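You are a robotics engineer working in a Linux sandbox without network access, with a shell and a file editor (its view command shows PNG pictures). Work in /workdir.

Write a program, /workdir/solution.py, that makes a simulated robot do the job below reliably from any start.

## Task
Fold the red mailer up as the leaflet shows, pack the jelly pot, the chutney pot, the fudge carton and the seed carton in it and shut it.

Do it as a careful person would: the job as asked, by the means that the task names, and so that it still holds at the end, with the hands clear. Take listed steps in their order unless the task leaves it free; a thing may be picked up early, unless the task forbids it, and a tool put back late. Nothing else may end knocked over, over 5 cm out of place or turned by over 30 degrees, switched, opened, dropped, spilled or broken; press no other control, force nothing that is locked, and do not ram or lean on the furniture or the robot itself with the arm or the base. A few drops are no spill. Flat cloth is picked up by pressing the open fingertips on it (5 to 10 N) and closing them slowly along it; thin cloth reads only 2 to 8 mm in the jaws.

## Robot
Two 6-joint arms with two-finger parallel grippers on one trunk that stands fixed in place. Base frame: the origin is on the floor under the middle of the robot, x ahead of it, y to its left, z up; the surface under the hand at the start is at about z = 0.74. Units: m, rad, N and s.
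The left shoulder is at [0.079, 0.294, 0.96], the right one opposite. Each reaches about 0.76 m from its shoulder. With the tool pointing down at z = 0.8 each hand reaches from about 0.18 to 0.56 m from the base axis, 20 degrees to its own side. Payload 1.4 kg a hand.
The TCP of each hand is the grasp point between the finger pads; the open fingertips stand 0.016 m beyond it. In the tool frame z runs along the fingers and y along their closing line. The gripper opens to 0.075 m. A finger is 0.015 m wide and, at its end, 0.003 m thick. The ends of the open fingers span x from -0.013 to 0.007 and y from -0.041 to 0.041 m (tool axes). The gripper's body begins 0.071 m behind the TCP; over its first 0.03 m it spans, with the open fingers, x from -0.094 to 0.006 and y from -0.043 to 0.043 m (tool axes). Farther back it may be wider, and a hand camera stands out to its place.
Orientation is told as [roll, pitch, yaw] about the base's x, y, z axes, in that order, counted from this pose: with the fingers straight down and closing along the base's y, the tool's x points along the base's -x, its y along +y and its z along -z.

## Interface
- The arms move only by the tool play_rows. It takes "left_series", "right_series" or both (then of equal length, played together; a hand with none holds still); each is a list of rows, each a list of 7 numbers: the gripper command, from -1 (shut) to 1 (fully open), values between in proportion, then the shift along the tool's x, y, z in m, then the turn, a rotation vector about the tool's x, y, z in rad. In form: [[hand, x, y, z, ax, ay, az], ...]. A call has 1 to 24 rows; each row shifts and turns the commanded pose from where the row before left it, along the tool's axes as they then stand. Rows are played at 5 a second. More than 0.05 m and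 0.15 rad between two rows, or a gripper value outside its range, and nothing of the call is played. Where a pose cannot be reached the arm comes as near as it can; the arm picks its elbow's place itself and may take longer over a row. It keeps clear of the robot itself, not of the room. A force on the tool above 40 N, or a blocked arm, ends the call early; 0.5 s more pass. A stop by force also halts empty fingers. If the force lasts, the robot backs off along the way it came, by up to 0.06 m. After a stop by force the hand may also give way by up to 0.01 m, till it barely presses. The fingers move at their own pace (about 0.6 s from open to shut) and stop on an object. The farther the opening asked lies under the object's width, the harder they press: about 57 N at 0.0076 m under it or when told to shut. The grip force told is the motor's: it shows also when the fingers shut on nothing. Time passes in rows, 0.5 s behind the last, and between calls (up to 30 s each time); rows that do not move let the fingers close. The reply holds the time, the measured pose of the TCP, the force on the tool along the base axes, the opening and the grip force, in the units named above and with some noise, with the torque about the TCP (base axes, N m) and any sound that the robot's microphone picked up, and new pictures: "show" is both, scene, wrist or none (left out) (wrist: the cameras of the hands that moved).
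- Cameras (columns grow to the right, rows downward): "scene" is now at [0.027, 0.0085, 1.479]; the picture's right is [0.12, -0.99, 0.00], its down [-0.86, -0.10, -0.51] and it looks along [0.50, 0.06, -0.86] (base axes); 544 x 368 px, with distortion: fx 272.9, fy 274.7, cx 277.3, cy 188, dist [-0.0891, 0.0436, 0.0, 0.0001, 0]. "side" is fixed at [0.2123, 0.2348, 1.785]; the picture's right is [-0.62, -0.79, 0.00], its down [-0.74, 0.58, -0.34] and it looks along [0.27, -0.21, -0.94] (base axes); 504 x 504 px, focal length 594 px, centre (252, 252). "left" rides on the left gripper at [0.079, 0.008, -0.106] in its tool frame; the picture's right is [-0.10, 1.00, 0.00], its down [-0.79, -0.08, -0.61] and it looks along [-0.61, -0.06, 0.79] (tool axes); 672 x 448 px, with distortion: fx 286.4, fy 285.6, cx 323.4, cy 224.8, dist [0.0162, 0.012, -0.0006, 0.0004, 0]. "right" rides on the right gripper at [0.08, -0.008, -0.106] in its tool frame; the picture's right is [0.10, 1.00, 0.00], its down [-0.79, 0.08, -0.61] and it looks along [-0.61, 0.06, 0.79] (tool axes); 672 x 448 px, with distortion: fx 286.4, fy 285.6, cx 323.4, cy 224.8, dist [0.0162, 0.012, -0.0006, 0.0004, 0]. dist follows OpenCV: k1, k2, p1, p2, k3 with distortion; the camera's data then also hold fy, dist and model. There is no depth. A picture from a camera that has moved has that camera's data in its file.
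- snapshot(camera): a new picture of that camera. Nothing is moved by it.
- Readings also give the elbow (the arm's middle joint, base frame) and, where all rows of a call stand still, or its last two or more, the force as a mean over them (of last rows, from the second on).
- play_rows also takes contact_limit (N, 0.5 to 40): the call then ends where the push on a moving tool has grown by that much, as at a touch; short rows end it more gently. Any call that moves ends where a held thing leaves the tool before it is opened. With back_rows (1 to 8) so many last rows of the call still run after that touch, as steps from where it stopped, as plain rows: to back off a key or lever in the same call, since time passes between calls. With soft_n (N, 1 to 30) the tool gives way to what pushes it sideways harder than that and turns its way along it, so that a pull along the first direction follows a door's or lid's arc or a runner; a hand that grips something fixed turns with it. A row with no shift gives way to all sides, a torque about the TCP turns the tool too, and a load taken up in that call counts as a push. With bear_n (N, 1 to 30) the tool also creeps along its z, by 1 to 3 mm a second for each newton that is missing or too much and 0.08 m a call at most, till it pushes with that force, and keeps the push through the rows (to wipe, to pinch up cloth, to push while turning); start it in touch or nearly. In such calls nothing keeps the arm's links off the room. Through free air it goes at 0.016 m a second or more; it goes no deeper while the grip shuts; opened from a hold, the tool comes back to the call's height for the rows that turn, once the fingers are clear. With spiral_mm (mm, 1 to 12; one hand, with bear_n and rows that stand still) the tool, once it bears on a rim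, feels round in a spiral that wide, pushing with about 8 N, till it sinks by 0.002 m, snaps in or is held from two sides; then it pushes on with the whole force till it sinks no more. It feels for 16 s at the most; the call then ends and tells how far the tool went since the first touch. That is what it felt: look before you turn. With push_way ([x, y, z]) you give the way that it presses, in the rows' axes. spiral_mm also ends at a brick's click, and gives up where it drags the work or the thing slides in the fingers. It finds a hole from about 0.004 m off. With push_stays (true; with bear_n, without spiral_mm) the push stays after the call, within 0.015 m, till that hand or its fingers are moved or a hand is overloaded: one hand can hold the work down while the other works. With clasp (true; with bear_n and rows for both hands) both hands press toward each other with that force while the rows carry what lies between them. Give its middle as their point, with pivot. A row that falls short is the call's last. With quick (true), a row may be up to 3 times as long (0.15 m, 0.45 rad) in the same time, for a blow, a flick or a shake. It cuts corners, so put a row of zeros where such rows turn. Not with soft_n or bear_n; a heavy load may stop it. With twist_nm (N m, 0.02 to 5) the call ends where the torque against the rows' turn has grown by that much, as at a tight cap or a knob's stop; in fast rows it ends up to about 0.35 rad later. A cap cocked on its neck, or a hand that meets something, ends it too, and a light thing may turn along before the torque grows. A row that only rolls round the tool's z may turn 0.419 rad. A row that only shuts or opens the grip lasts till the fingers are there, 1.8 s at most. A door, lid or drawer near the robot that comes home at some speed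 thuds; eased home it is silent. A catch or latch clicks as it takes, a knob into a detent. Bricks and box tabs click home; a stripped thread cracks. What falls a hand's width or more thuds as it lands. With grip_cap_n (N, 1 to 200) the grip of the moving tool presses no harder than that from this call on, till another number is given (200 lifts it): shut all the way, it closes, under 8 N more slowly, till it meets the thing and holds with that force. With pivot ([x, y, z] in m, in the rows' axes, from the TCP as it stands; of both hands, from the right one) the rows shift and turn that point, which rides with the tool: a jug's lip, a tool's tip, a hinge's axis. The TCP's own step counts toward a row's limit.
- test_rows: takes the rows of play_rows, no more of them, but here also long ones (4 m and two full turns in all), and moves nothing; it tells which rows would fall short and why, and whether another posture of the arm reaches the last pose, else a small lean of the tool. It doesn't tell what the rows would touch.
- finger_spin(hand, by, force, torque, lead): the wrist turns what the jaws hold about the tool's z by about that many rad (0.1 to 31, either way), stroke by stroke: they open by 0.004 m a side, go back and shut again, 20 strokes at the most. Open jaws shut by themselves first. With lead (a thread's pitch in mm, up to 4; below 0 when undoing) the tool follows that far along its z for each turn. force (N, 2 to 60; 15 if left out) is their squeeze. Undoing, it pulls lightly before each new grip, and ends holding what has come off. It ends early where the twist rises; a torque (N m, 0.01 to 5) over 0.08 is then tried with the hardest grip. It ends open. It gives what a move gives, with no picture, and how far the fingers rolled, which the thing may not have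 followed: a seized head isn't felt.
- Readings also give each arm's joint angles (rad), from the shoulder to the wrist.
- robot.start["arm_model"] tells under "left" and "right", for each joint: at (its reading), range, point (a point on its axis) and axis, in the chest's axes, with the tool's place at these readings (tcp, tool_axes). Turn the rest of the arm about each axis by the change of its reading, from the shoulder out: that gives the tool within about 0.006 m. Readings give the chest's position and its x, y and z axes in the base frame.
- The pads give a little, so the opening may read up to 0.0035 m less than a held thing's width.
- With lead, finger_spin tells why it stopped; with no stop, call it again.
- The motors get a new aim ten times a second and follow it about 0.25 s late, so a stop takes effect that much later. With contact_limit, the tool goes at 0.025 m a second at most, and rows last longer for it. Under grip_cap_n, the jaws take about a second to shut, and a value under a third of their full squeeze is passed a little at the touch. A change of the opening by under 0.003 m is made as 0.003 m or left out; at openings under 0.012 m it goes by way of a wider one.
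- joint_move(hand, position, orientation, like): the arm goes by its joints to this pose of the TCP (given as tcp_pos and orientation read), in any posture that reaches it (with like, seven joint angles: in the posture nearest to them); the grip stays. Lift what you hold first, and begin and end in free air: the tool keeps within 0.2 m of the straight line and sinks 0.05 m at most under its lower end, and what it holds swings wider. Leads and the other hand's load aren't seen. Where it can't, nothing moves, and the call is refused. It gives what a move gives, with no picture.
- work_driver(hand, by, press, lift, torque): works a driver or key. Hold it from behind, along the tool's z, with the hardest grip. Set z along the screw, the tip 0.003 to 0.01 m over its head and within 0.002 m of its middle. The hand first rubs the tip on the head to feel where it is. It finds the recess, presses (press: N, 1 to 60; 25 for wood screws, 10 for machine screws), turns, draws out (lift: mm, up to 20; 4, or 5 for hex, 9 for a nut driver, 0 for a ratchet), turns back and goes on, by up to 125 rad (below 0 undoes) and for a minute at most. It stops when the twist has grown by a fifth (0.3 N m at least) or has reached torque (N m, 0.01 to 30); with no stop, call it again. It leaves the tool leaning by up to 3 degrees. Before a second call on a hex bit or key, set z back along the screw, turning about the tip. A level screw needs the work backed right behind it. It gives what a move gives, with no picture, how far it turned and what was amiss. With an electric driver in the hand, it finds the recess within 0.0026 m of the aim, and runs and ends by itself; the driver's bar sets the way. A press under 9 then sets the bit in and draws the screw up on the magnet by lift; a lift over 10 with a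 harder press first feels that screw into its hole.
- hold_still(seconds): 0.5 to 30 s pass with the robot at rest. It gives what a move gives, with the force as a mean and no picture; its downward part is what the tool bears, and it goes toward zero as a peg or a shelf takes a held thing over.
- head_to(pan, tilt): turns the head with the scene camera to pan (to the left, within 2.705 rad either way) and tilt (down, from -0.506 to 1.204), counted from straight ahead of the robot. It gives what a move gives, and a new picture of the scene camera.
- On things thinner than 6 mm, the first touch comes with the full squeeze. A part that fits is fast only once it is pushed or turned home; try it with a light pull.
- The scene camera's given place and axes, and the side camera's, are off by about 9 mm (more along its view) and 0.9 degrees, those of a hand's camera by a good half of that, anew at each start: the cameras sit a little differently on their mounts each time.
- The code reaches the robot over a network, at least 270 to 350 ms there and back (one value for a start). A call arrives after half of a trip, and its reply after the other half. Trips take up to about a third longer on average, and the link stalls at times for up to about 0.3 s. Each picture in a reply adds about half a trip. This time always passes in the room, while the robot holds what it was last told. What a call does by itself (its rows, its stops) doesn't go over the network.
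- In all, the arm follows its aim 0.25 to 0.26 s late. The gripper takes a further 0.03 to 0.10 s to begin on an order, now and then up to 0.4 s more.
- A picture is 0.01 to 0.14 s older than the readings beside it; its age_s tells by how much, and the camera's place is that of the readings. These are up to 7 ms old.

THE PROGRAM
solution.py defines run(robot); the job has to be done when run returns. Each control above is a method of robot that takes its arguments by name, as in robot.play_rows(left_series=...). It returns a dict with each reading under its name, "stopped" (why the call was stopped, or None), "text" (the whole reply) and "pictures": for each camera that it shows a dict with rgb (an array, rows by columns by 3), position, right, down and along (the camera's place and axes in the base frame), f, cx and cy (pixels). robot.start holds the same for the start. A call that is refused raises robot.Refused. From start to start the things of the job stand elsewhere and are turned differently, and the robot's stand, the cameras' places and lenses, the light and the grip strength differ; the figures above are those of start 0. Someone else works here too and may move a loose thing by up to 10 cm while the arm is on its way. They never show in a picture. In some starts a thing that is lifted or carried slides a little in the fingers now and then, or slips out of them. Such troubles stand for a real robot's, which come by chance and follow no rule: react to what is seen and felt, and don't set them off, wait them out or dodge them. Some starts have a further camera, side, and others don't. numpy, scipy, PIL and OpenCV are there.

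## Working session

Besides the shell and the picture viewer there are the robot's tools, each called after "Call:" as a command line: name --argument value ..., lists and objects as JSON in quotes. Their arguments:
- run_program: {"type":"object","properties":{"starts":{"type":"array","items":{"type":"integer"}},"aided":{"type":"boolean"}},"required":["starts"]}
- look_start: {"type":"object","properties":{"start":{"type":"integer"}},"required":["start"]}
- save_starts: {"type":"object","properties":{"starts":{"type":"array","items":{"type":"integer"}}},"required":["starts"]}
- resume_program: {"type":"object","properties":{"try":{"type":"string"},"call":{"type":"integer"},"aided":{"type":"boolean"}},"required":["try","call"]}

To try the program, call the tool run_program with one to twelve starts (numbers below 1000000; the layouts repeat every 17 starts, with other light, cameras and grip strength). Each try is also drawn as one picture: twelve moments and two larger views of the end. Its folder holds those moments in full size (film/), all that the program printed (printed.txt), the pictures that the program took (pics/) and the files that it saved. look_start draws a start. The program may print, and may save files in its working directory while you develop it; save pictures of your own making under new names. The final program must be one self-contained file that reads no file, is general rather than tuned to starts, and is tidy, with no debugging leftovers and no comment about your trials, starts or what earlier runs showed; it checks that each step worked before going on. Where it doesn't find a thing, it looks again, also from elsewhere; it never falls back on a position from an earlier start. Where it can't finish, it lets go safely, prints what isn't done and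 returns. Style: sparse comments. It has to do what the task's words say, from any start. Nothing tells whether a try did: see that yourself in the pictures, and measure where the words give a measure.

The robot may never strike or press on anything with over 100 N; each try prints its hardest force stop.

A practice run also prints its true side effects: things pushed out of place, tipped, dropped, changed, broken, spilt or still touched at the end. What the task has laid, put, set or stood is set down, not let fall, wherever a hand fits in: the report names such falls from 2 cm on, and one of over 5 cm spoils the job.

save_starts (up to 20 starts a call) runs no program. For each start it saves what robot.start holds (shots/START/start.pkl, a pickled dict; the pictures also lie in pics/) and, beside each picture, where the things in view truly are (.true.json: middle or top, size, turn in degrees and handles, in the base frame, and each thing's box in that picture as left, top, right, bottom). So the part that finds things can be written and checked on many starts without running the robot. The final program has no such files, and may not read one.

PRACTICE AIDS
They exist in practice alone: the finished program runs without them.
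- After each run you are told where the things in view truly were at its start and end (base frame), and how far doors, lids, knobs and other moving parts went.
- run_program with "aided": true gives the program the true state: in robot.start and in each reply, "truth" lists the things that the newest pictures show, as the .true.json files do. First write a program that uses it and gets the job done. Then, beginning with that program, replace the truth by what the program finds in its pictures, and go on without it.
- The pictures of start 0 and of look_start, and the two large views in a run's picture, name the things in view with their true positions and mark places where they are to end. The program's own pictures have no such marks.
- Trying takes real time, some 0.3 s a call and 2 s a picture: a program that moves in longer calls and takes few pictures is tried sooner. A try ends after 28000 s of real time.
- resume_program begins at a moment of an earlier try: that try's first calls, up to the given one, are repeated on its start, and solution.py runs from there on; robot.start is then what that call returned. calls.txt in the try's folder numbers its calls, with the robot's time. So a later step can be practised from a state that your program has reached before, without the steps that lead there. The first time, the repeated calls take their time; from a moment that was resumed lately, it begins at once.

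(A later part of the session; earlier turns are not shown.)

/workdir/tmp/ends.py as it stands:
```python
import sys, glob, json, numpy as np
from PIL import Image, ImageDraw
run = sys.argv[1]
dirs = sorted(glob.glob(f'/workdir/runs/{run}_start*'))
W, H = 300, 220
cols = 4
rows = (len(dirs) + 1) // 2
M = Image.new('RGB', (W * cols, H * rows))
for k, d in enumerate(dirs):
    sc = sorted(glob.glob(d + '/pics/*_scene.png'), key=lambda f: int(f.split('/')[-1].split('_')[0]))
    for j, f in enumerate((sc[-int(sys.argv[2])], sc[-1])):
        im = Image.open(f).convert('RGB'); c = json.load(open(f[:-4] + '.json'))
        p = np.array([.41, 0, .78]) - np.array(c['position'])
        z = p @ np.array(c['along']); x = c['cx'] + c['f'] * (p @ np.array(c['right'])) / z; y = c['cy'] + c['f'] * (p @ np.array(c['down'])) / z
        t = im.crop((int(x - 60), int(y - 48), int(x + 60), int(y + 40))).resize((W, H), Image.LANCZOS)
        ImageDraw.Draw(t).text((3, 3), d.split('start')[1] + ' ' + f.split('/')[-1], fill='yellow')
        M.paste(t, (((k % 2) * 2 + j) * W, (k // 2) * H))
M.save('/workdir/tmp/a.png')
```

View /workdir/tmp/a.png

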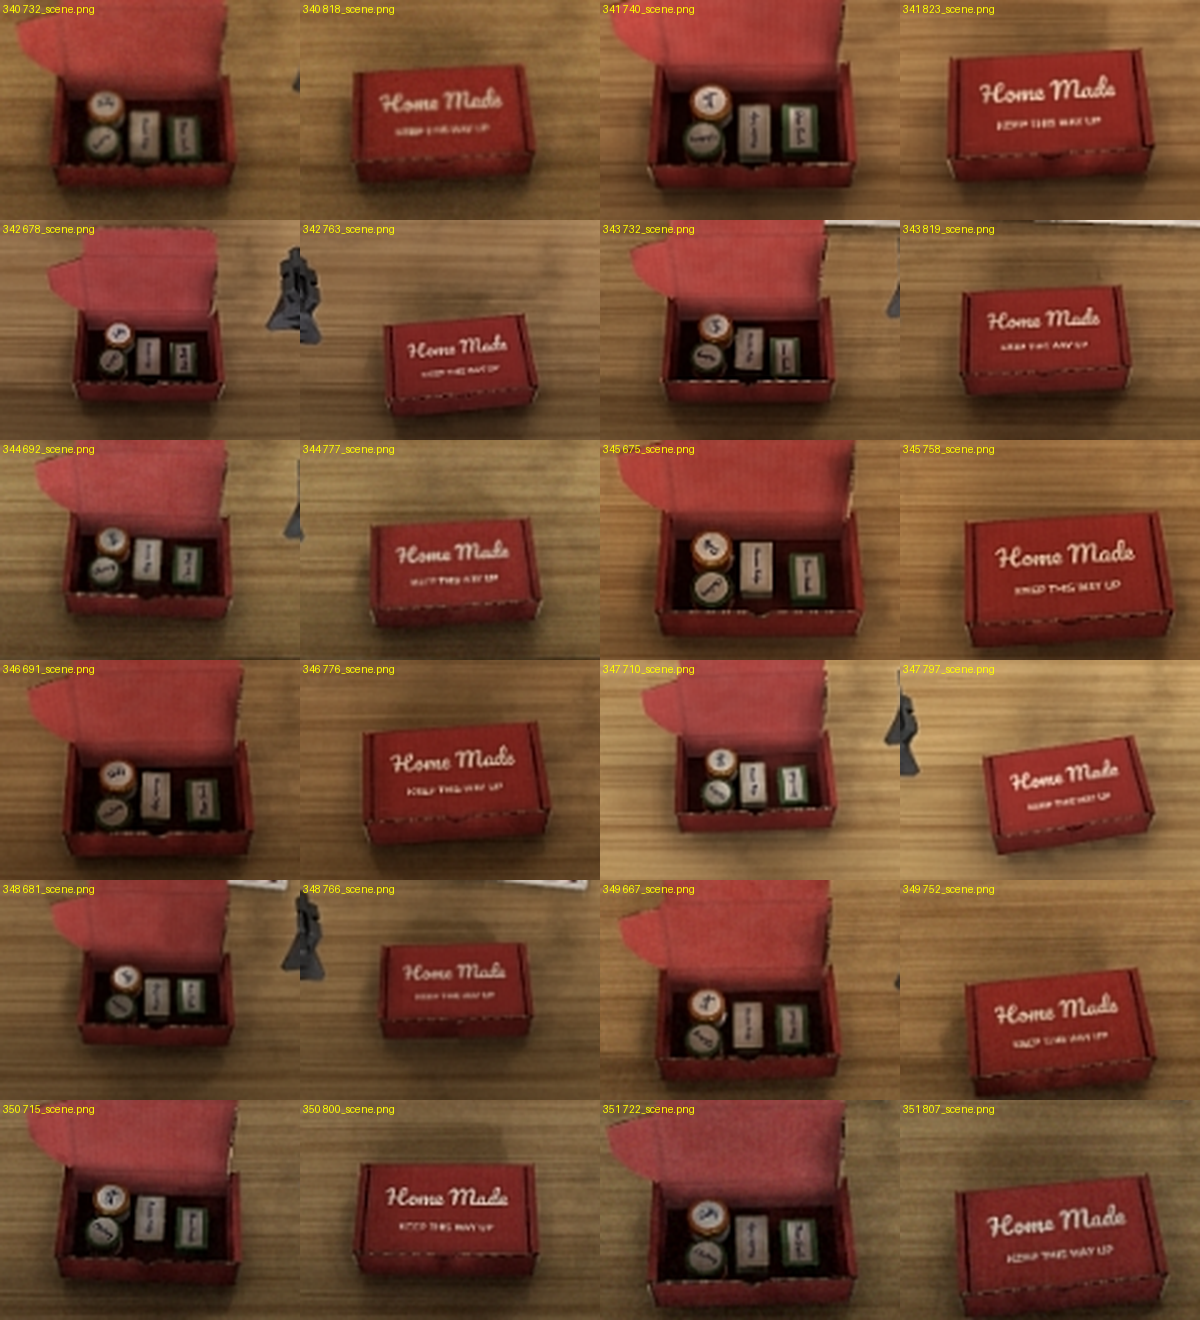

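Call:
run_program --starts '[352,353,354,355,356,369,370,371,372,373]'

```text
start 352: the program ran to its end; ended at 1332 s after 724 calls; force stops 0; side effects: none; picture: runs/099_start352/film.png
truly, at the start (base frame, m): red mailer middle [0.317, 0.119, 0.741], turned -105.0 degrees; jelly pot middle [0.342, 0.572, 0.756], turned 47.0 degrees; red mailer inside top [0.321, 0.118, 0.743], turned -105.0 degrees; chutney pot middle [0.319, 0.477, 0.756], turned -28.0 degrees; fudge carton middle [0.293, -0.172, 0.75], turned -124.0 degrees; seed carton middle [0.414, -0.138, 0.749], turned -97.0 degrees; red mailer right outer wall middle [0.282, -0.009, 0.741], turned to -0.0 degrees (shut 90.0, open 0.0); red mailer right wall top middle [0.273, -0.04, 0.741], turned to 0.0 degrees (shut 90.0, open 0.0); red mailer right front ear middle [0.2, 0.02, 0.741], turned to -0.0 degrees (shut 90.0, open 0.0); red mailer right inner wall middle [0.265, -0.071, 0.741], turned to 0.0 degrees (shut 90.0, open 0.0); red mailer right back ear middle [0.367, -0.026, 0.741], turned to 0.0 degrees (shut 90.0, open 0.0); red mailer front wall middle [0.232, 0.142, 0.741], turned to 0.0 degrees (shut 90.0, open 0.0); red mailer back wall middle [0.402, 0.095, 0.741], turned to -0.0 degrees (shut 90.0, open 0.0); red mailer left front ear middle [0.267, 0.263, 0.741], turned to -0.0 degrees (shut 90.0, open 0.0); red mailer right lid wing middle [0.456, -0.037, 0.741], turned to 0.0 degrees (shut 90.0, open 0.0); red mailer left outer wall middle [0.352, 0.247, 0.741], turned to -0.0 degrees (shut 90.0, open 0.0)
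truly, at the end (base frame, m): red mailer middle [0.411, -0.002, 0.741], turned -87.0 degrees; jelly pot middle [0.441, 0.049, 0.759], turned 7.0 degrees; chutney pot middle [0.396, 0.051, 0.759], turned -75.0 degrees; fudge carton middle [0.406, -0.003, 0.753], turned -177.0 degrees; dolly peg middle [0.231, -0.916, 0.748], turned -92.0 degrees
truly, parts that move: red mailer right outer wall turns from 90 (shut) to 0 (open) degrees: -0 at the start, -0 to 90.4 on the way, 89.5 at the end; red mailer right wall top turns from 90 (shut) to 0 (open) degrees: 0 at the start, 0 to 99.1 on the way, 92.8 at the end; red mailer right front ear turns from 90 (shut) to 0 (open) degrees: -0 at the start, -27.9 to 168.5 on the way, 89.5 at the end; red mailer right inner wall turns from 90 (shut) to 0 (open) degrees: 0 at the start, 0 to 108.7 on the way, 86.5 at the end; red mailer right back ear turns from 90 (shut) to 0 (open) degrees: 0 at the start, -8.3 to 152.8 on the way, 89.5 at the end; red mailer front wall turns from 90 (shut) to 0 (open) degrees: 0 at the start, 0 to 146.9 on the way, 89.2 at the end; red mailer back wall turns from 90 (shut) to 0 (open) degrees: -0 at the start, -0.1 to 140 on the way, 91.3 at the end; red mailer left front ear turns from 90 (shut) to 0 (open) degrees: -0 at the start, -27.9 to 165.1 on the way, 89.5 at the end
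The mailer is folded, packed and shut.

start 353: the program ran to its end; ended at 1475 s after 763 calls; force stops 0; side effects: none; picture: runs/099_start353/film.png
truly, at the start (base frame, m): red mailer middle [0.439, -0.123, 0.741], turned -133.0 degrees; jelly pot middle [0.378, 0.131, 0.756], turned 4.0 degrees; red mailer inside top [0.442, -0.126, 0.743], turned -133.0 degrees; chutney pot middle [0.608, 0.267, 0.756], turned -154.0 degrees; fudge carton middle [0.437, -0.521, 0.75], turned -129.0 degrees; seed carton middle [0.508, -0.425, 0.749], turned 116.0 degrees; red mailer right wall top middle [0.327, -0.245, 0.741], turned to 0.0 degrees (shut 90.0, open 0.0); red mailer right inner wall middle [0.306, -0.268, 0.741], turned to 0.0 degrees (shut 90.0, open 0.0); red mailer right outer wall middle [0.349, -0.221, 0.741], turned to -0.0 degrees (shut 90.0, open 0.0); red mailer right back ear middle [0.417, -0.275, 0.741], turned to 0.0 degrees (shut 90.0, open 0.0); red mailer right front ear middle [0.29, -0.157, 0.741], turned to -0.0 degrees (shut 90.0, open 0.0); red mailer right lid wing middle [0.491, -0.326, 0.741], turned to 0.0 degrees (shut 90.0, open 0.0); red mailer back wall middle [0.504, -0.183, 0.741], turned to -0.0 degrees (shut 90.0, open 0.0); red mailer front wall middle [0.375, -0.064, 0.741], turned to 0.0 degrees (shut 90.0, open 0.0); red mailer lid middle [0.567, -0.242, 0.741], turned to -0.0 degrees (shut 90.0, open 0.0); red mailer tuck flap middle [0.628, -0.298, 0.741], turned to -0.0 degrees (shut 90.0, open 0.0)
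truly, at the end (base frame, m): red mailer middle [0.397, -0.01, 0.741], turned -84.0 degrees; jelly pot middle [0.419, 0.043, 0.759], turned 36.0 degrees; red mailer inside top [0.401, -0.009, 0.743], turned -84.0 degrees; chutney pot middle [0.373, 0.04, 0.759], turned -142.0 degrees; fudge carton middle [0.403, -0.008, 0.753], turned -175.0 degrees; seed carton middle [0.411, -0.063, 0.752], turned -173.0 degrees
truly, parts that move: red mailer right wall top turns from 90 (shut) to 0 (open) degrees: 0 at the start, 0 to 99.1 on the way, 92.5 at the end; red mailer right inner wall turns from 90 (shut) to 0 (open) degrees: 0 at the start, 0 to 108.7 on the way, 86.7 at the end; red mailer right outer wall turns from 90 (shut) to 0 (open) degrees: -0 at the start, -0 to 90.3 on the way, 89.5 at the end; red mailer right back ear turns from 90 (shut) to 0 (open) degrees: 0 at the start, -6.4 to 149.3 on the way, 89.5 at the end; red mailer right front ear turns from 90 (shut) to 0 (open) degrees: -0 at the start, -28 to 164 on the way, 89.5 at the end; red mailer right lid wing turns from 90 (shut) to 0 (open) degrees: 0 at the start, 0 to 159.9 on the way, 94.4 at the end; red mailer back wall turns from 90 (shut) to 0 (open) degrees: -0 at the start, -0.1 to 138.8 on the way, 91.2 at the end; red mailer front wall turns from 90 (shut) to 0 (open) degrees: 0 at the start, 0 to 147 on the way, 89.2 at the end
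The mailer is folded, packed and shut.

start 354: the program ran to its end; ended at 1458 s after 773 calls; force stops 0; side effects: none; picture: runs/099_start354/film.png
truly, at the start (base frame, m): red mailer middle [0.342, 0.012, 0.741], turned -85.0 degrees; jelly pot middle [0.488, 0.517, 0.756], turned -53.0 degrees; red mailer inside top [0.346, 0.012, 0.743], turned -85.0 degrees; chutney pot middle [0.26, 0.367, 0.756], turned 62.0 degrees; fudge carton middle [0.232, -0.222, 0.75], turned 9.0 degrees; seed carton middle [0.521, -0.237, 0.749], turned 57.0 degrees; red mailer left wall top middle [0.327, 0.176, 0.741], turned to 0.0 degrees (shut 90.0, open 0.0); red mailer left inner wall middle [0.325, 0.208, 0.741], turned to 0.0 degrees (shut 90.0, open 0.0); red mailer left outer wall middle [0.33, 0.144, 0.741], turned to -0.0 degrees (shut 90.0, open 0.0); red mailer left front ear middle [0.244, 0.13, 0.741], turned to -0.0 degrees (shut 90.0, open 0.0); red mailer left back ear middle [0.417, 0.145, 0.741], turned to 0.0 degrees (shut 90.0, open 0.0); red mailer front wall middle [0.254, 0.004, 0.741], turned to 0.0 degrees (shut 90.0, open 0.0); red mailer back wall middle [0.43, 0.019, 0.741], turned to -0.0 degrees (shut 90.0, open 0.0); red mailer left lid wing middle [0.507, 0.14, 0.741], turned to 0.0 degrees (shut 90.0, open 0.0); red mailer right inner wall middle [0.359, -0.184, 0.741], turned to 0.0 degrees (shut 90.0, open 0.0); red mailer right wall top middle [0.356, -0.153, 0.741], turned to 0.0 degrees (shut 90.0, open 0.0)
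truly, at the end (base frame, m): red mailer middle [0.399, -0.012, 0.741], turned -84.0 degrees; jelly pot middle [0.423, 0.041, 0.759], turned -77.0 degrees; red mailer inside top [0.403, -0.012, 0.743], turned -84.0 degrees; chutney pot middle [0.378, 0.042, 0.759], turned 34.0 degrees; fudge carton middle [0.402, -0.012, 0.753], turned 5.0 degrees; seed carton middle [0.409, -0.063, 0.752], turned 6.0 degrees; dolly peg middle [0.281, -0.916, 0.748], turned -92.0 degrees
truly, parts that move: red mailer left wall top turns from 90 (shut) to 0 (open) degrees: 0 at the start, 0 to 98.1 on the way, 91.4 at the end; red mailer left inner wall turns from 90 (shut) to 0 (open) degrees: 0 at the start, 0 to 109.1 on the way, 87.9 at the end; red mailer left outer wall turns from 90 (shut) to 0 (open) degrees: -0 at the start, -0 to 90.4 on the way, 89.5 at the end; red mailer left front ear turns from 90 (shut) to 0 (open) degrees: -0 at the start, -20.6 to 165.6 on the way, 89.5 at the end; red mailer left back ear turns from 90 (shut) to 0 (open) degrees: 0 at the start, -7.5 to 149.8 on the way, 89.5 at the end; red mailer front wall turns from 90 (shut) to 0 (open) degrees: 0 at the start, 0 to 143.7 on the way, 89.2 at the end; red mailer back wall turns from 90 (shut) to 0 (open) degrees: -0 at the start, -0.1 to 139.6 on the way, 91.3 at the end; red mailer left lid wing turns from 90 (shut) to 0 (open) degrees: 0 at the start, 0 to 158.3 on the way, 93.5 at the end
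The mailer is folded, packed and shut.

start 355: the program ran to its end; ended at 1401 s after 758 calls; force stops 1, the hardest at 40 N; side effects: none; picture: runs/099_start355/film.png
truly, at the start (base frame, m): red mailer middle [0.394, -0.038, 0.741], turned -124.0 degrees; jelly pot middle [0.569, 0.276, 0.756], turned -89.0 degrees; red mailer inside top [0.398, -0.041, 0.743], turned -124.0 degrees; chutney pot middle [0.314, 0.293, 0.756], turned -172.0 degrees; fudge carton middle [0.368, -0.449, 0.75], turned 143.0 degrees; seed carton middle [0.373, -0.29, 0.749], turned -180.0 degrees; red mailer right inner wall middle [0.284, -0.201, 0.741], turned to 0.0 degrees (shut 90.0, open 0.0); red mailer right wall top middle [0.302, -0.175, 0.741], turned to 0.0 degrees (shut 90.0, open 0.0); red mailer right back ear middle [0.395, -0.191, 0.741], turned to 0.0 degrees (shut 90.0, open 0.0); red mailer right outer wall middle [0.32, -0.148, 0.741], turned to -0.0 degrees (shut 90.0, open 0.0); red mailer front wall middle [0.322, 0.011, 0.741], turned to 0.0 degrees (shut 90.0, open 0.0); red mailer left front ear middle [0.393, 0.115, 0.741], turned to -0.0 degrees (shut 90.0, open 0.0); red mailer right lid wing middle [0.476, -0.231, 0.741], turned to 0.0 degrees (shut 90.0, open 0.0); red mailer right front ear middle [0.252, -0.094, 0.741], turned to -0.0 degrees (shut 90.0, open 0.0); red mailer left outer wall middle [0.469, 0.071, 0.741], turned to -0.0 degrees (shut 90.0, open 0.0); red mailer left wall top middle [0.487, 0.098, 0.741], turned to 0.0 degrees (shut 90.0, open 0.0)
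truly, at the end (base frame, m): red mailer middle [0.39, -0.007, 0.741], turned -85.0 degrees; jelly pot middle [0.42, 0.044, 0.759], turned -78.0 degrees; red mailer inside top [0.394, -0.006, 0.743], turned -85.0 degrees; chutney pot middle [0.37, 0.046, 0.759], turned -163.0 degrees; fudge carton middle [0.393, -0.008, 0.753], turned -173.0 degrees; seed carton middle [0.396, -0.06, 0.752], turned -176.0 degrees
truly, parts that move: red mailer right inner wall turns from 90 (shut) to 0 (open) degrees: 0 at the start, 0 to 108.7 on the way, 90.9 at the end; red mailer right wall top turns from 90 (shut) to 0 (open) degrees: 0 at the start, 0 to 98.8 on the way, 88.4 at the end; red mailer right back ear turns from 90 (shut) to 0 (open) degrees: 0 at the start, -6.4 to 149.2 on the way, 89.5 at the end; red mailer right outer wall turns from 90 (shut) to 0 (open) degrees: -0 at the start, -0 to 90 on the way, 89.5 at the end; red mailer front wall turns from 90 (shut) to 0 (open) degrees: 0 at the start, 0 to 147.3 on the way, 89.2 at the end; red mailer left front ear turns from 90 (shut) to 0 (open) degrees: -0 at the start, -29.6 to 167.9 on the way, 89.5 at the end; red mailer right lid wing turns from 90 (shut) to 0 (open) degrees: 0 at the start, 0 to 168.2 on the way, 96.6 at the end; red mailer right front ear turns from 90 (shut) to 0 (open) degrees: -0 at the start, -29.6 to 165.8 on the way, 89.5 at the end
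The mailer is folded, packed and shut.

start 356: the program ran to its end; ended at 1494 s after 814 calls; force stops 1, the hardest at 40 N; side effects: none; picture: runs/099_start356/film.png
truly, at the start (base frame, m): red mailer middle [0.3, -0.002, 0.741], turned -103.0 degrees; jelly pot middle [0.243, 0.371, 0.756], turned -172.0 degrees; red mailer inside top [0.304, -0.003, 0.743], turned -103.0 degrees; chutney pot middle [0.375, 0.451, 0.756], turned -66.0 degrees; fudge carton middle [0.273, -0.36, 0.75], turned 88.0 degrees; seed carton middle [0.381, -0.274, 0.749], turned 69.0 degrees; red mailer left inner wall middle [0.343, 0.19, 0.741], turned to 0.0 degrees (shut 90.0, open 0.0); red mailer right outer wall middle [0.271, -0.131, 0.741], turned to -0.0 degrees (shut 90.0, open 0.0); red mailer left wall top middle [0.336, 0.159, 0.741], turned to 0.0 degrees (shut 90.0, open 0.0); red mailer right wall top middle [0.263, -0.163, 0.741], turned to 0.0 degrees (shut 90.0, open 0.0); red mailer right back ear middle [0.357, -0.144, 0.741], turned to 0.0 degrees (shut 90.0, open 0.0); red mailer right inner wall middle [0.256, -0.194, 0.741], turned to 0.0 degrees (shut 90.0, open 0.0); red mailer left outer wall middle [0.329, 0.127, 0.741], turned to -0.0 degrees (shut 90.0, open 0.0); red mailer left front ear middle [0.243, 0.14, 0.741], turned to -0.0 degrees (shut 90.0, open 0.0); red mailer right front ear middle [0.187, -0.106, 0.741], turned to -0.0 degrees (shut 90.0, open 0.0); red mailer left back ear middle [0.412, 0.102, 0.741], turned to 0.0 degrees (shut 90.0, open 0.0)
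truly, at the end (base frame, m): red mailer middle [0.415, 0.003, 0.741], turned -90.0 degrees; jelly pot middle [0.449, 0.055, 0.759], turned 171.0 degrees; red mailer inside top [0.419, 0.003, 0.743], turned -90.0 degrees; chutney pot middle [0.405, 0.055, 0.759], turned -94.0 degrees; fudge carton middle [0.417, 0.001, 0.753], turned -179.0 degrees; seed carton middle [0.419, -0.048, 0.752], turned -1.0 degrees; dolly peg middle [0.281, -0.916, 0.748], turned -92.0 degrees
truly, parts that move: red mailer left inner wall turns from 90 (shut) to 0 (open) degrees: 0 at the start, 0 to 109 on the way, 88.3 at the end; red mailer right outer wall turns from 90 (shut) to 0 (open) degrees: -0 at the start, -0 to 90 on the way, 89.5 at the end; red mailer left wall top turns from 90 (shut) to 0 (open) degrees: 0 at the start, -0.2 to 99 on the way, 91 at the end; red mailer right wall top turns from 90 (shut) to 0 (open) degrees: 0 at the start, 0 to 98.5 on the way, 92.8 at the end; red mailer right back ear turns from 90 (shut) to 0 (open) degrees: 0 at the start, -6.8 to 151.6 on the way, 89.5 at the end; red mailer right inner wall turns from 90 (shut) to 0 (open) degrees: 0 at the start, 0 to 108 on the way, 86.4 at the end; red mailer left outer wall turns from 90 (shut) to 0 (open) degrees: -0 at the start, -0 to 90.4 on the way, 89.5 at the end; red mailer left front ear turns from 90 (shut) to 0 (open) degrees: -0 at the start, -26.9 to 167.7 on the way, 89.5 at the end
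Trying again: the finger is not under the front wall
Trying again: out of reach
The mailer is folded, packed and shut.

start 369: the program ran to its end; ended at 1355 s after 759 calls; force stops 0; side effects: none; picture: runs/099_start369/film.png
truly, at the start (base frame, m): red mailer middle [0.317, 0.119, 0.741], turned -105.0 degrees; jelly pot middle [0.342, 0.572, 0.756], turned 47.0 degrees; red mailer inside top [0.321, 0.118, 0.743], turned -105.0 degrees; chutney pot middle [0.319, 0.477, 0.756], turned -28.0 degrees; fudge carton middle [0.293, -0.172, 0.75], turned -124.0 degrees; seed carton middle [0.414, -0.138, 0.749], turned -97.0 degrees; red mailer right outer wall middle [0.282, -0.009, 0.741], turned to -0.0 degrees (shut 90.0, open 0.0); red mailer right wall top middle [0.273, -0.04, 0.741], turned to 0.0 degrees (shut 90.0, open 0.0); red mailer left inner wall middle [0.369, 0.308, 0.741], turned to 0.0 degrees (shut 90.0, open 0.0); red mailer right front ear middle [0.2, 0.02, 0.741], turned to -0.0 degrees (shut 90.0, open 0.0); red mailer right inner wall middle [0.265, -0.071, 0.741], turned to 0.0 degrees (shut 90.0, open 0.0); red mailer left wall top middle [0.361, 0.278, 0.741], turned to 0.0 degrees (shut 90.0, open 0.0); red mailer left front ear middle [0.267, 0.263, 0.741], turned to -0.0 degrees (shut 90.0, open 0.0); red mailer right back ear middle [0.367, -0.026, 0.741], turned to 0.0 degrees (shut 90.0, open 0.0); red mailer left outer wall middle [0.352, 0.247, 0.741], turned to -0.0 degrees (shut 90.0, open 0.0); red mailer front wall middle [0.232, 0.142, 0.741], turned to 0.0 degrees (shut 90.0, open 0.0)
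truly, at the end (base frame, m): red mailer middle [0.397, -0.001, 0.741], turned -86.0 degrees; jelly pot middle [0.428, 0.05, 0.759], turned 7.0 degrees; chutney pot middle [0.384, 0.05, 0.759], turned -73.0 degrees; seed carton middle [0.405, -0.052, 0.752], turned -177.0 degrees; dolly peg middle [0.231, -0.916, 0.748], turned -92.0 degrees
truly, parts that move: red mailer right outer wall turns from 90 (shut) to 0 (open) degrees: -0 at the start, -0 to 90.4 on the way, 89.5 at the end; red mailer right wall top turns from 90 (shut) to 0 (open) degrees: 0 at the start, 0 to 98.9 on the way, 92.3 at the end; red mailer left inner wall turns from 90 (shut) to 0 (open) degrees: 0 at the start, 0 to 109.5 on the way, 87.9 at the end; red mailer right front ear turns from 90 (shut) to 0 (open) degrees: -0 at the start, -24.9 to 170.2 on the way, 89.5 at the end; red mailer right inner wall turns from 90 (shut) to 0 (open) degrees: 0 at the start, 0 to 108.7 on the way, 87 at the end; red mailer left wall top turns from 90 (shut) to 0 (open) degrees: 0 at the start, 0 to 98.6 on the way, 91.4 at the end; red mailer left front ear turns from 90 (shut) to 0 (open) degrees: -0 at the start, -24.9 to 165.7 on the way, 89.5 at the end; red mailer right back ear turns from 90 (shut) to 0 (open) degrees: 0 at the start, -8.5 to 150.7 on the way, 89.5 at the end
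The mailer is folded, packed and shut.

start 370: the program ran to its end; ended at 1398 s after 746 calls; force stops 0; side effects: none; picture: runs/099_start370/film.png
truly, at the start (base frame, m): red mailer middle [0.439, -0.123, 0.741], turned -133.0 degrees; jelly pot middle [0.378, 0.131, 0.756], turned 4.0 degrees; red mailer inside top [0.442, -0.126, 0.743], turned -133.0 degrees; chutney pot middle [0.608, 0.267, 0.756], turned -154.0 degrees; fudge carton middle [0.437, -0.521, 0.75], turned -129.0 degrees; seed carton middle [0.508, -0.425, 0.749], turned 116.0 degrees; red mailer front wall middle [0.375, -0.064, 0.741], turned to 0.0 degrees (shut 90.0, open 0.0); red mailer right inner wall middle [0.306, -0.268, 0.741], turned to 0.0 degrees (shut 90.0, open 0.0); red mailer right front ear middle [0.29, -0.157, 0.741], turned to -0.0 degrees (shut 90.0, open 0.0); red mailer right wall top middle [0.327, -0.245, 0.741], turned to 0.0 degrees (shut 90.0, open 0.0); red mailer left front ear middle [0.461, 0.028, 0.741], turned to -0.0 degrees (shut 90.0, open 0.0); red mailer right outer wall middle [0.349, -0.221, 0.741], turned to -0.0 degrees (shut 90.0, open 0.0); red mailer right back ear middle [0.417, -0.275, 0.741], turned to 0.0 degrees (shut 90.0, open 0.0); red mailer right lid wing middle [0.491, -0.326, 0.741], turned to 0.0 degrees (shut 90.0, open 0.0); red mailer left outer wall middle [0.529, -0.026, 0.741], turned to -0.0 degrees (shut 90.0, open 0.0); red mailer back wall middle [0.504, -0.183, 0.741], turned to -0.0 degrees (shut 90.0, open 0.0)
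truly, at the end (base frame, m): red mailer middle [0.392, -0.007, 0.741], turned -86.0 degrees; red mailer inside top [0.396, -0.007, 0.743], turned -86.0 degrees; chutney pot middle [0.373, 0.041, 0.759], turned -143.0 degrees; fudge carton middle [0.395, -0.009, 0.753], turned 4.0 degrees; seed carton middle [0.401, -0.062, 0.752], turned -177.0 degrees
truly, parts that move: red mailer front wall turns from 90 (shut) to 0 (open) degrees: 0 at the start, 0 to 147 on the way, 89.2 at the end; red mailer right inner wall turns from 90 (shut) to 0 (open) degrees: 0 at the start, 0 to 109.5 on the way, 89.6 at the end; red mailer right front ear turns from 90 (shut) to 0 (open) degrees: -0 at the start, -28.2 to 164.9 on the way, 89.5 at the end; red mailer right wall top turns from 90 (shut) to 0 (open) degrees: 0 at the start, 0 to 98.9 on the way, 89.6 at the end; red mailer left front ear turns from 90 (shut) to 0 (open) degrees: -0 at the start, -28.2 to 168.5 on the way, 89.5 at the end; red mailer right outer wall turns from 90 (shut) to 0 (open) degrees: -0 at the start, -0 to 90.3 on the way, 89.5 at the end; red mailer right back ear turns from 90 (shut) to 0 (open) degrees: 0 at the start, -5.5 to 147.6 on the way, 89.5 at the end; red mailer right lid wing turns from 90 (shut) to 0 (open) degrees: 0 at the start, 0 to 164.6 on the way, 96.4 at the end
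Trying again: the jelly pot is no longer where it was
The mailer is folded, packed and shut.

start 371: the program ran to its end; ended at 1388 s after 767 calls; force stops 0; side effects: none; picture: runs/099_start371/film.png
truly, at the start (base frame, m): red mailer middle [0.342, 0.012, 0.741], turned -85.0 degrees; jelly pot middle [0.488, 0.517, 0.756], turned -53.0 degrees; red mailer inside top [0.346, 0.012, 0.743], turned -85.0 degrees; chutney pot middle [0.26, 0.367, 0.756], turned 62.0 degrees; fudge carton middle [0.232, -0.222, 0.75], turned 9.0 degrees; seed carton middle [0.521, -0.237, 0.749], turned 57.0 degrees; red mailer right front ear middle [0.266, -0.121, 0.741], turned to -0.0 degrees (shut 90.0, open 0.0); red mailer front wall middle [0.254, 0.004, 0.741], turned to 0.0 degrees (shut 90.0, open 0.0); red mailer right outer wall middle [0.353, -0.12, 0.741], turned to -0.0 degrees (shut 90.0, open 0.0); red mailer left inner wall middle [0.325, 0.208, 0.741], turned to 0.0 degrees (shut 90.0, open 0.0); red mailer right wall top middle [0.356, -0.153, 0.741], turned to 0.0 degrees (shut 90.0, open 0.0); red mailer left wall top middle [0.327, 0.176, 0.741], turned to 0.0 degrees (shut 90.0, open 0.0); red mailer right inner wall middle [0.359, -0.184, 0.741], turned to 0.0 degrees (shut 90.0, open 0.0); red mailer left outer wall middle [0.33, 0.144, 0.741], turned to -0.0 degrees (shut 90.0, open 0.0); red mailer left front ear middle [0.244, 0.13, 0.741], turned to -0.0 degrees (shut 90.0, open 0.0); red mailer right back ear middle [0.439, -0.106, 0.741], turned to 0.0 degrees (shut 90.0, open 0.0)
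truly, at the end (base frame, m): red mailer middle [0.402, -0.005, 0.741], turned -84.0 degrees; jelly pot middle [0.427, 0.045, 0.759], turned -72.0 degrees; red mailer inside top [0.406, -0.004, 0.743], turned -84.0 degrees; chutney pot middle [0.382, 0.052, 0.759], turned 17.0 degrees; fudge carton middle [0.4, -0.003, 0.753], turned 6.0 degrees; seed carton middle [0.41, -0.058, 0.752], turned 5.0 degrees; dolly peg middle [0.281, -0.916, 0.748], turned -92.0 degrees
truly, parts that move: red mailer right front ear turns from 90 (shut) to 0 (open) degrees: -0 at the start, -26.7 to 168.9 on the way, 89.5 at the end; red mailer front wall turns from 90 (shut) to 0 (open) degrees: 0 at the start, 0 to 145.9 on the way, 89.2 at the end; red mailer right outer wall turns from 90 (shut) to 0 (open) degrees: -0 at the start, -0 to 90.1 on the way, 89.5 at the end; red mailer left inner wall turns from 90 (shut) to 0 (open) degrees: 0 at the start, 0 to 108.8 on the way, 87.8 at the end; red mailer right wall top turns from 90 (shut) to 0 (open) degrees: 0 at the start, 0 to 98.8 on the way, 93 at the end; red mailer left wall top turns from 90 (shut) to 0 (open) degrees: 0 at the start, 0 to 98.5 on the way, 91.4 at the end; red mailer right inner wall turns from 90 (shut) to 0 (open) degrees: 0 at the start, 0 to 108.5 on the way, 86.3 at the end; red mailer left outer wall turns from 90 (shut) to 0 (open) degrees: -0 at the start, -0 to 90.4 on the way, 89.5 at the end
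Trying again: the chutney pot is no longer where it was
The mailer is folded, packed and shut.

start 372: the program ran to its end; ended at 1430 s after 731 calls; force stops 0; side effects: none; picture: runs/099_start372/film.png
truly, at the start (base frame, m): red mailer middle [0.394, -0.038, 0.741], turned -124.0 degrees; jelly pot middle [0.569, 0.276, 0.756], turned -89.0 degrees; red mailer inside top [0.398, -0.041, 0.743], turned -124.0 degrees; chutney pot middle [0.314, 0.293, 0.756], turned -172.0 degrees; fudge carton middle [0.368, -0.449, 0.75], turned 143.0 degrees; seed carton middle [0.373, -0.29, 0.749], turned -180.0 degrees; red mailer front wall middle [0.322, 0.011, 0.741], turned to 0.0 degrees (shut 90.0, open 0.0); red mailer left front ear middle [0.393, 0.115, 0.741], turned to -0.0 degrees (shut 90.0, open 0.0); red mailer right wall top middle [0.302, -0.175, 0.741], turned to 0.0 degrees (shut 90.0, open 0.0); red mailer right outer wall middle [0.32, -0.148, 0.741], turned to -0.0 degrees (shut 90.0, open 0.0); red mailer right inner wall middle [0.284, -0.201, 0.741], turned to 0.0 degrees (shut 90.0, open 0.0); red mailer right front ear middle [0.252, -0.094, 0.741], turned to -0.0 degrees (shut 90.0, open 0.0); red mailer left outer wall middle [0.469, 0.071, 0.741], turned to -0.0 degrees (shut 90.0, open 0.0); red mailer right back ear middle [0.395, -0.191, 0.741], turned to 0.0 degrees (shut 90.0, open 0.0); red mailer left wall top middle [0.487, 0.098, 0.741], turned to 0.0 degrees (shut 90.0, open 0.0); red mailer left inner wall middle [0.505, 0.124, 0.741], turned to 0.0 degrees (shut 90.0, open 0.0)
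truly, at the end (base frame, m): red mailer middle [0.394, -0.007, 0.741], turned -83.0 degrees; jelly pot middle [0.423, 0.041, 0.759], turned -85.0 degrees; red mailer inside top [0.398, -0.007, 0.743], turned -83.0 degrees; chutney pot middle [0.371, 0.043, 0.759], turned -161.0 degrees; fudge carton middle [0.398, -0.007, 0.753], turned -173.0 degrees; seed carton middle [0.404, -0.056, 0.752], turned -172.0 degrees
truly, parts that move: red mailer front wall turns from 90 (shut) to 0 (open) degrees: 0 at the start, 0 to 146.9 on the way, 89.2 at the end; red mailer left front ear turns from 90 (shut) to 0 (open) degrees: -0 at the start, -27.9 to 166.2 on the way, 89.5 at the end; red mailer right wall top turns from 90 (shut) to 0 (open) degrees: 0 at the start, -0.1 to 99.1 on the way, 93.2 at the end; red mailer right outer wall turns from 90 (shut) to 0 (open) degrees: -0 at the start, -0 to 90.4 on the way, 89.5 at the end; red mailer right inner wall turns from 90 (shut) to 0 (open) degrees: 0 at the start, 0 to 108.4 on the way, 86.1 at the end; red mailer right front ear turns from 90 (shut) to 0 (open) degrees: -0 at the start, -27.9 to 169.9 on the way, 89.5 at the end; red mailer left outer wall turns from 90 (shut) to 0 (open) degrees: -0 at the start, -0 to 90.3 on the way, 89.5 at the end; red mailer right back ear turns from 90 (shut) to 0 (open) degrees: 0 at the start, -5.6 to 149.3 on the way, 89.5 at the end
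Trying again: the jelly pot is no longer where it was
The mailer is folded, packed and shut.

start 373: the program ran to its end; ended at 1467 s after 768 calls; force stops 1, the hardest at 40 N; side effects: none; picture: runs/099_start373/film.png
truly, at the start (base frame, m): red mailer middle [0.3, -0.002, 0.741], turned -103.0 degrees; jelly pot middle [0.243, 0.371, 0.756], turned -172.0 degrees; red mailer inside top [0.304, -0.003, 0.743], turned -103.0 degrees; chutney pot middle [0.375, 0.451, 0.756], turned -66.0 degrees; fudge carton middle [0.273, -0.36, 0.75], turned 88.0 degrees; seed carton middle [0.381, -0.274, 0.749], turned 69.0 degrees; red mailer right back ear middle [0.357, -0.144, 0.741], turned to 0.0 degrees (shut 90.0, open 0.0); red mailer right outer wall middle [0.271, -0.131, 0.741], turned to -0.0 degrees (shut 90.0, open 0.0); red mailer back wall middle [0.386, -0.021, 0.741], turned to -0.0 degrees (shut 90.0, open 0.0); red mailer right wall top middle [0.263, -0.163, 0.741], turned to 0.0 degrees (shut 90.0, open 0.0); red mailer right inner wall middle [0.256, -0.194, 0.741], turned to 0.0 degrees (shut 90.0, open 0.0); red mailer right lid wing middle [0.446, -0.151, 0.741], turned to 0.0 degrees (shut 90.0, open 0.0); red mailer right front ear middle [0.187, -0.106, 0.741], turned to -0.0 degrees (shut 90.0, open 0.0); red mailer front wall middle [0.214, 0.017, 0.741], turned to 0.0 degrees (shut 90.0, open 0.0); red mailer lid middle [0.47, -0.04, 0.741], turned to -0.0 degrees (shut 90.0, open 0.0); red mailer left outer wall middle [0.329, 0.127, 0.741], turned to -0.0 degrees (shut 90.0, open 0.0)
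truly, at the end (base frame, m): red mailer middle [0.397, -0.015, 0.741], turned -84.0 degrees; jelly pot middle [0.42, 0.035, 0.759], turned 176.0 degrees; chutney pot middle [0.373, 0.036, 0.759], turned -85.0 degrees; fudge carton middle [0.404, -0.014, 0.753], turned -173.0 degrees; seed carton middle [0.406, -0.069, 0.752], turned 6.0 degrees; dolly peg middle [0.281, -0.916, 0.748], turned -92.0 degrees
truly, parts that move: red mailer right back ear turns from 90 (shut) to 0 (open) degrees: 0 at the start, -7.3 to 151.1 on the way, 89.5 at the end; red mailer right outer wall turns from 90 (shut) to 0 (open) degrees: -0 at the start, -0 to 90.4 on the way, 89.5 at the end; red mailer back wall turns from 90 (shut) to 0 (open) degrees: -0 at the start, -0.1 to 139.5 on the way, 91.2 at the end; red mailer right wall top turns from 90 (shut) to 0 (open) degrees: 0 at the start, 0 to 99.2 on the way, 93.1 at the end; red mailer right inner wall turns from 90 (shut) to 0 (open) degrees: 0 at the start, 0 to 107.4 on the way, 86.1 at the end; red mailer right lid wing turns from 90 (shut) to 0 (open) degrees: 0 at the start, 0 to 169 on the way, 96.6 at the end; red mailer right front ear turns from 90 (shut) to 0 (open) degrees: -0 at the start, -27.9 to 168.7 on the way, 89.5 at the end; red mailer front wall turns from 90 (shut) to 0 (open) degrees: 0 at the start, 0 to 146.6 on the way, 89.2 at the end
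Trying again: out of reach
The mailer is folded, packed and shut.
```

```bash
cd /workdir; python3 tmp/ends.py 099 9; cat src/motion.py; for s in 355 356 373; do echo == $s; cat runs/099_start$s/printed.txt; grep -v -E 'play_rows$|snapshot$|hold_still$' runs/099_start$s/calls.txt | head; done
```

```text
TIP = vec(0, 0, .016)
OPEN = .075
PLAY = np.radians([.18, .04, .03, .03, .05, .07])
LEAD = np.radians([.17, .6, .4, .28, .37, .3]) + PLAY


def tool(tip, along, camera, at=TIP):
    """The TCP pose that puts the hand's point `at` on tip, with the fingers along and the camera toward camera."""
    z = unit(along)
    x = unit(camera - z * (z @ camera))
    R = np.c_[x, np.cross(z, x), z]
    return tip - R @ at, R


class Trouble(Exception):
    """The job cannot go on."""


class Mishap(Trouble):
    """A step went wrong and may be tried again."""


class Arms:
    """Plays ways, lists of (position, axes) or (position, axes, opening), leading each joint by its friction."""

    def __init__(self, robot):
        self.robot, self.now, self.clicks = robot, robot.start, 0
        self.aim, self.sent, self.lead, self.trail = {}, {}, {}, {hand: [] for hand in SIDE}
        for hand in SIDE:
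            self.anew(hand)
        self.gap = {h: min(OPEN, self.opening(h)) for h in SIDE}

    def anew(self, hand):
        self.lead[hand] = np.zeros(6)
        self.aim[hand], self.sent[hand] = self.pose(hand), self.reading(hand)

    def note(self, reply):
        self.now = reply
        self.clicks += str(reply.get('heard')).count('click')

    def reading(self, hand):
        return (np.array(self.now[hand + '_tcp_pos'], float),
                Rot.from_euler('xyz', self.now[hand + '_orientation']).as_matrix() @ R0)

    def joints(self, hand):
        return ik(hand, *self.reading(hand), off=AS_TOLD)[0] - PLAY * self.lead[hand] / LEAD

    def pose(self, hand):
        return fk(hand, self.joints(hand))

    def point(self, hand, at=TIP):
        p, R = self.pose(hand)
        return p + R @ at

    def opening(self, hand):
        return self.now[hand + '_finger_gap']

    def _steps(self, ways, step, turn):
        at = {h: (*self.aim[h], self.gap[h]) for h in ways}
        out = {h: [] for h in ways}
        for k in range(max(len(w) for w in ways.values())):
            to = {h: (*w[min(k, len(w) - 1)], at[h][2])[:3] for h, w in ways.items()}
            spin = {h: logr(at[h][1].T @ to[h][1]) for h in ways}
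            low = any((p + R @ TIP)[2] < TABLE + .035 for p, R, _ in to.values())
            most = min(step, .017) if low else step
            n = max(max(np.linalg.norm(to[h][0] - at[h][0]) / most, np.linalg.norm(spin[h]) / turn) for h in ways)
            n = max(1, int(np.ceil(n - 1e-6)))
            for h in ways:
                (p, R, _), (p1, R1, gap) = at[h], to[h]
                a, b = p + R @ TIP, p1 + R1 @ TIP
                for f in np.arange(1, n + 1) / n:
                    Rf = R @ rotv(spin[h] * f)
                    out[h].append((a + (b - a) * f - Rf @ TIP, Rf, gap))
            at = to
        return out

    def _row(self, hand, p, R, gap):
        q = ik(hand, p, R)[0]
        self.lead[hand] = np.clip(self.lead[hand] + np.clip(2 * (q - ik(hand, *self.aim[hand])[0]), -LEAD, LEAD), -LEAD, LEAD)
        (p0, A), (p1, B) = self.sent[hand], fk(hand, q + self.lead[hand], off=AS_TOLD)
        shift, spin = [v * min(1, most / (np.linalg.norm(v) + 1e-9)) for v, most in ((A.T @ (p1 - p0), .049), (logr(A.T @ B), .148))]
        self.aim[hand], self.gap[hand], self.sent[hand] = (p, R), gap, (p0 + A @ shift, A @ rotv(spin))
        return [float(a) for a in (np.clip(2 * gap / OPEN - 1, -1, 1), *shift, *spin)]

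    def play(self, ways, step=.033, turn=.125, carrying=False, **options):
        steps, k = self._steps(ways, step, turn), 0
        while k < len(next(iter(steps.values()))):
            series = {h + '_series': [self._row(h, *r) for r in rows[k:k + 24]] for h, rows in steps.items()}
            self.note(self.robot.play_rows(**series, **options))
            k += 24
            why = self.now['stopped'] or 'out of reach' * ('out of reach' in self.now['text'])
            if why:
                for h in SIDE:
                    if h in ways or f'({h} hand)' in why:
                        self.anew(h)
                emptied = re.search(r'in row (\d+)[^:]*: the held thing left', why)
                if carrying or not emptied:
                    raise Mishap(why.split(';')[0])
                k += int(emptied[1]) - 25
        for h in ways:
            self.trail[h].append((*self.pose(h), self.gap[h]))

    def align(self, hand):
        """Takes the place where the hand hangs in free air for the one that it was sent to."""
        self.aim[hand], self.sent[hand] = self.pose(hand), fk(hand, self.joints(hand) + self.lead[hand], off=AS_TOLD)

    def settle(self, hand, within=.002, **options):
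        """Makes up, in free air, for what the hand stands off its aim."""
        for _ in range(2):
            p, R = self.aim[hand]
            if np.linalg.norm(p + R @ TIP - self.point(hand)) > within:
                self.align(hand)
                self.move(hand, (p, R), (p, R), **options)

    def move(self, hand, *way, **options):
        self.play({hand: list(way)}, **options)

    def swing(self, hand, *corners):
        """A way through sets of joint angles, along which the joints turn evenly."""
        q0, way, self.trail[hand] = ik(hand, *self.aim[hand])[0], [], []
        for q1 in corners:
            Q = np.linspace(q0, q1, 9)
            p, R = fk(hand, Q)
            steps = np.linalg.norm(np.diff(p, axis=0), axis=1) / .031, [np.linalg.norm(logr(A.T @ B)) / .12 for A, B in zip(R, R[1:])]
            way += list(zip(*fk(hand, np.linspace(q0, q1, int(8 * np.max(steps)) + 2)[1:]))) + [fk(hand, q1)]
            q0 = q1
        return way

    def raised(self, hand, by):
        p, R = self.pose(hand)
        return p + UP * by, R

    def lacking(self, hand, tip):
        """The force that would bring the fingertips from where they are to tip."""
        J = jacobian(hand, self.joints(hand), self.point(hand))[:3]
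        return np.linalg.solve(J / KP @ J.T + np.eye(3) / 1500, tip - self.point(hand))

    def push(self, hand):
        """The force that the fingertips put on things, from how far the joints lag."""
        q = self.joints(hand)
        trust = 1 / vec(.45, 1.2, .6, .07, .07, .05)
        J = jacobian(hand, q, self.point(hand))[:3].T * trust[:, None]
        return np.linalg.lstsq(J, KP * (ik(hand, *self.sent[hand], off=AS_TOLD)[0] - self.lead[hand] - q) * trust, rcond=None)[0]
== 355
The mailer is folded, packed and shut.
3 9.7 s head_to
55 102.4 s head_to
== 356
Trying again: the finger is not under the front wall
Trying again: out of reach
The mailer is folded, packed and shut.
3 9.2 s head_to
55 100.4 s head_to
== 373
Trying again: out of reach
The mailer is folded, packed and shut.
3 10.7 s head_to
55 105.9 s head_to
```

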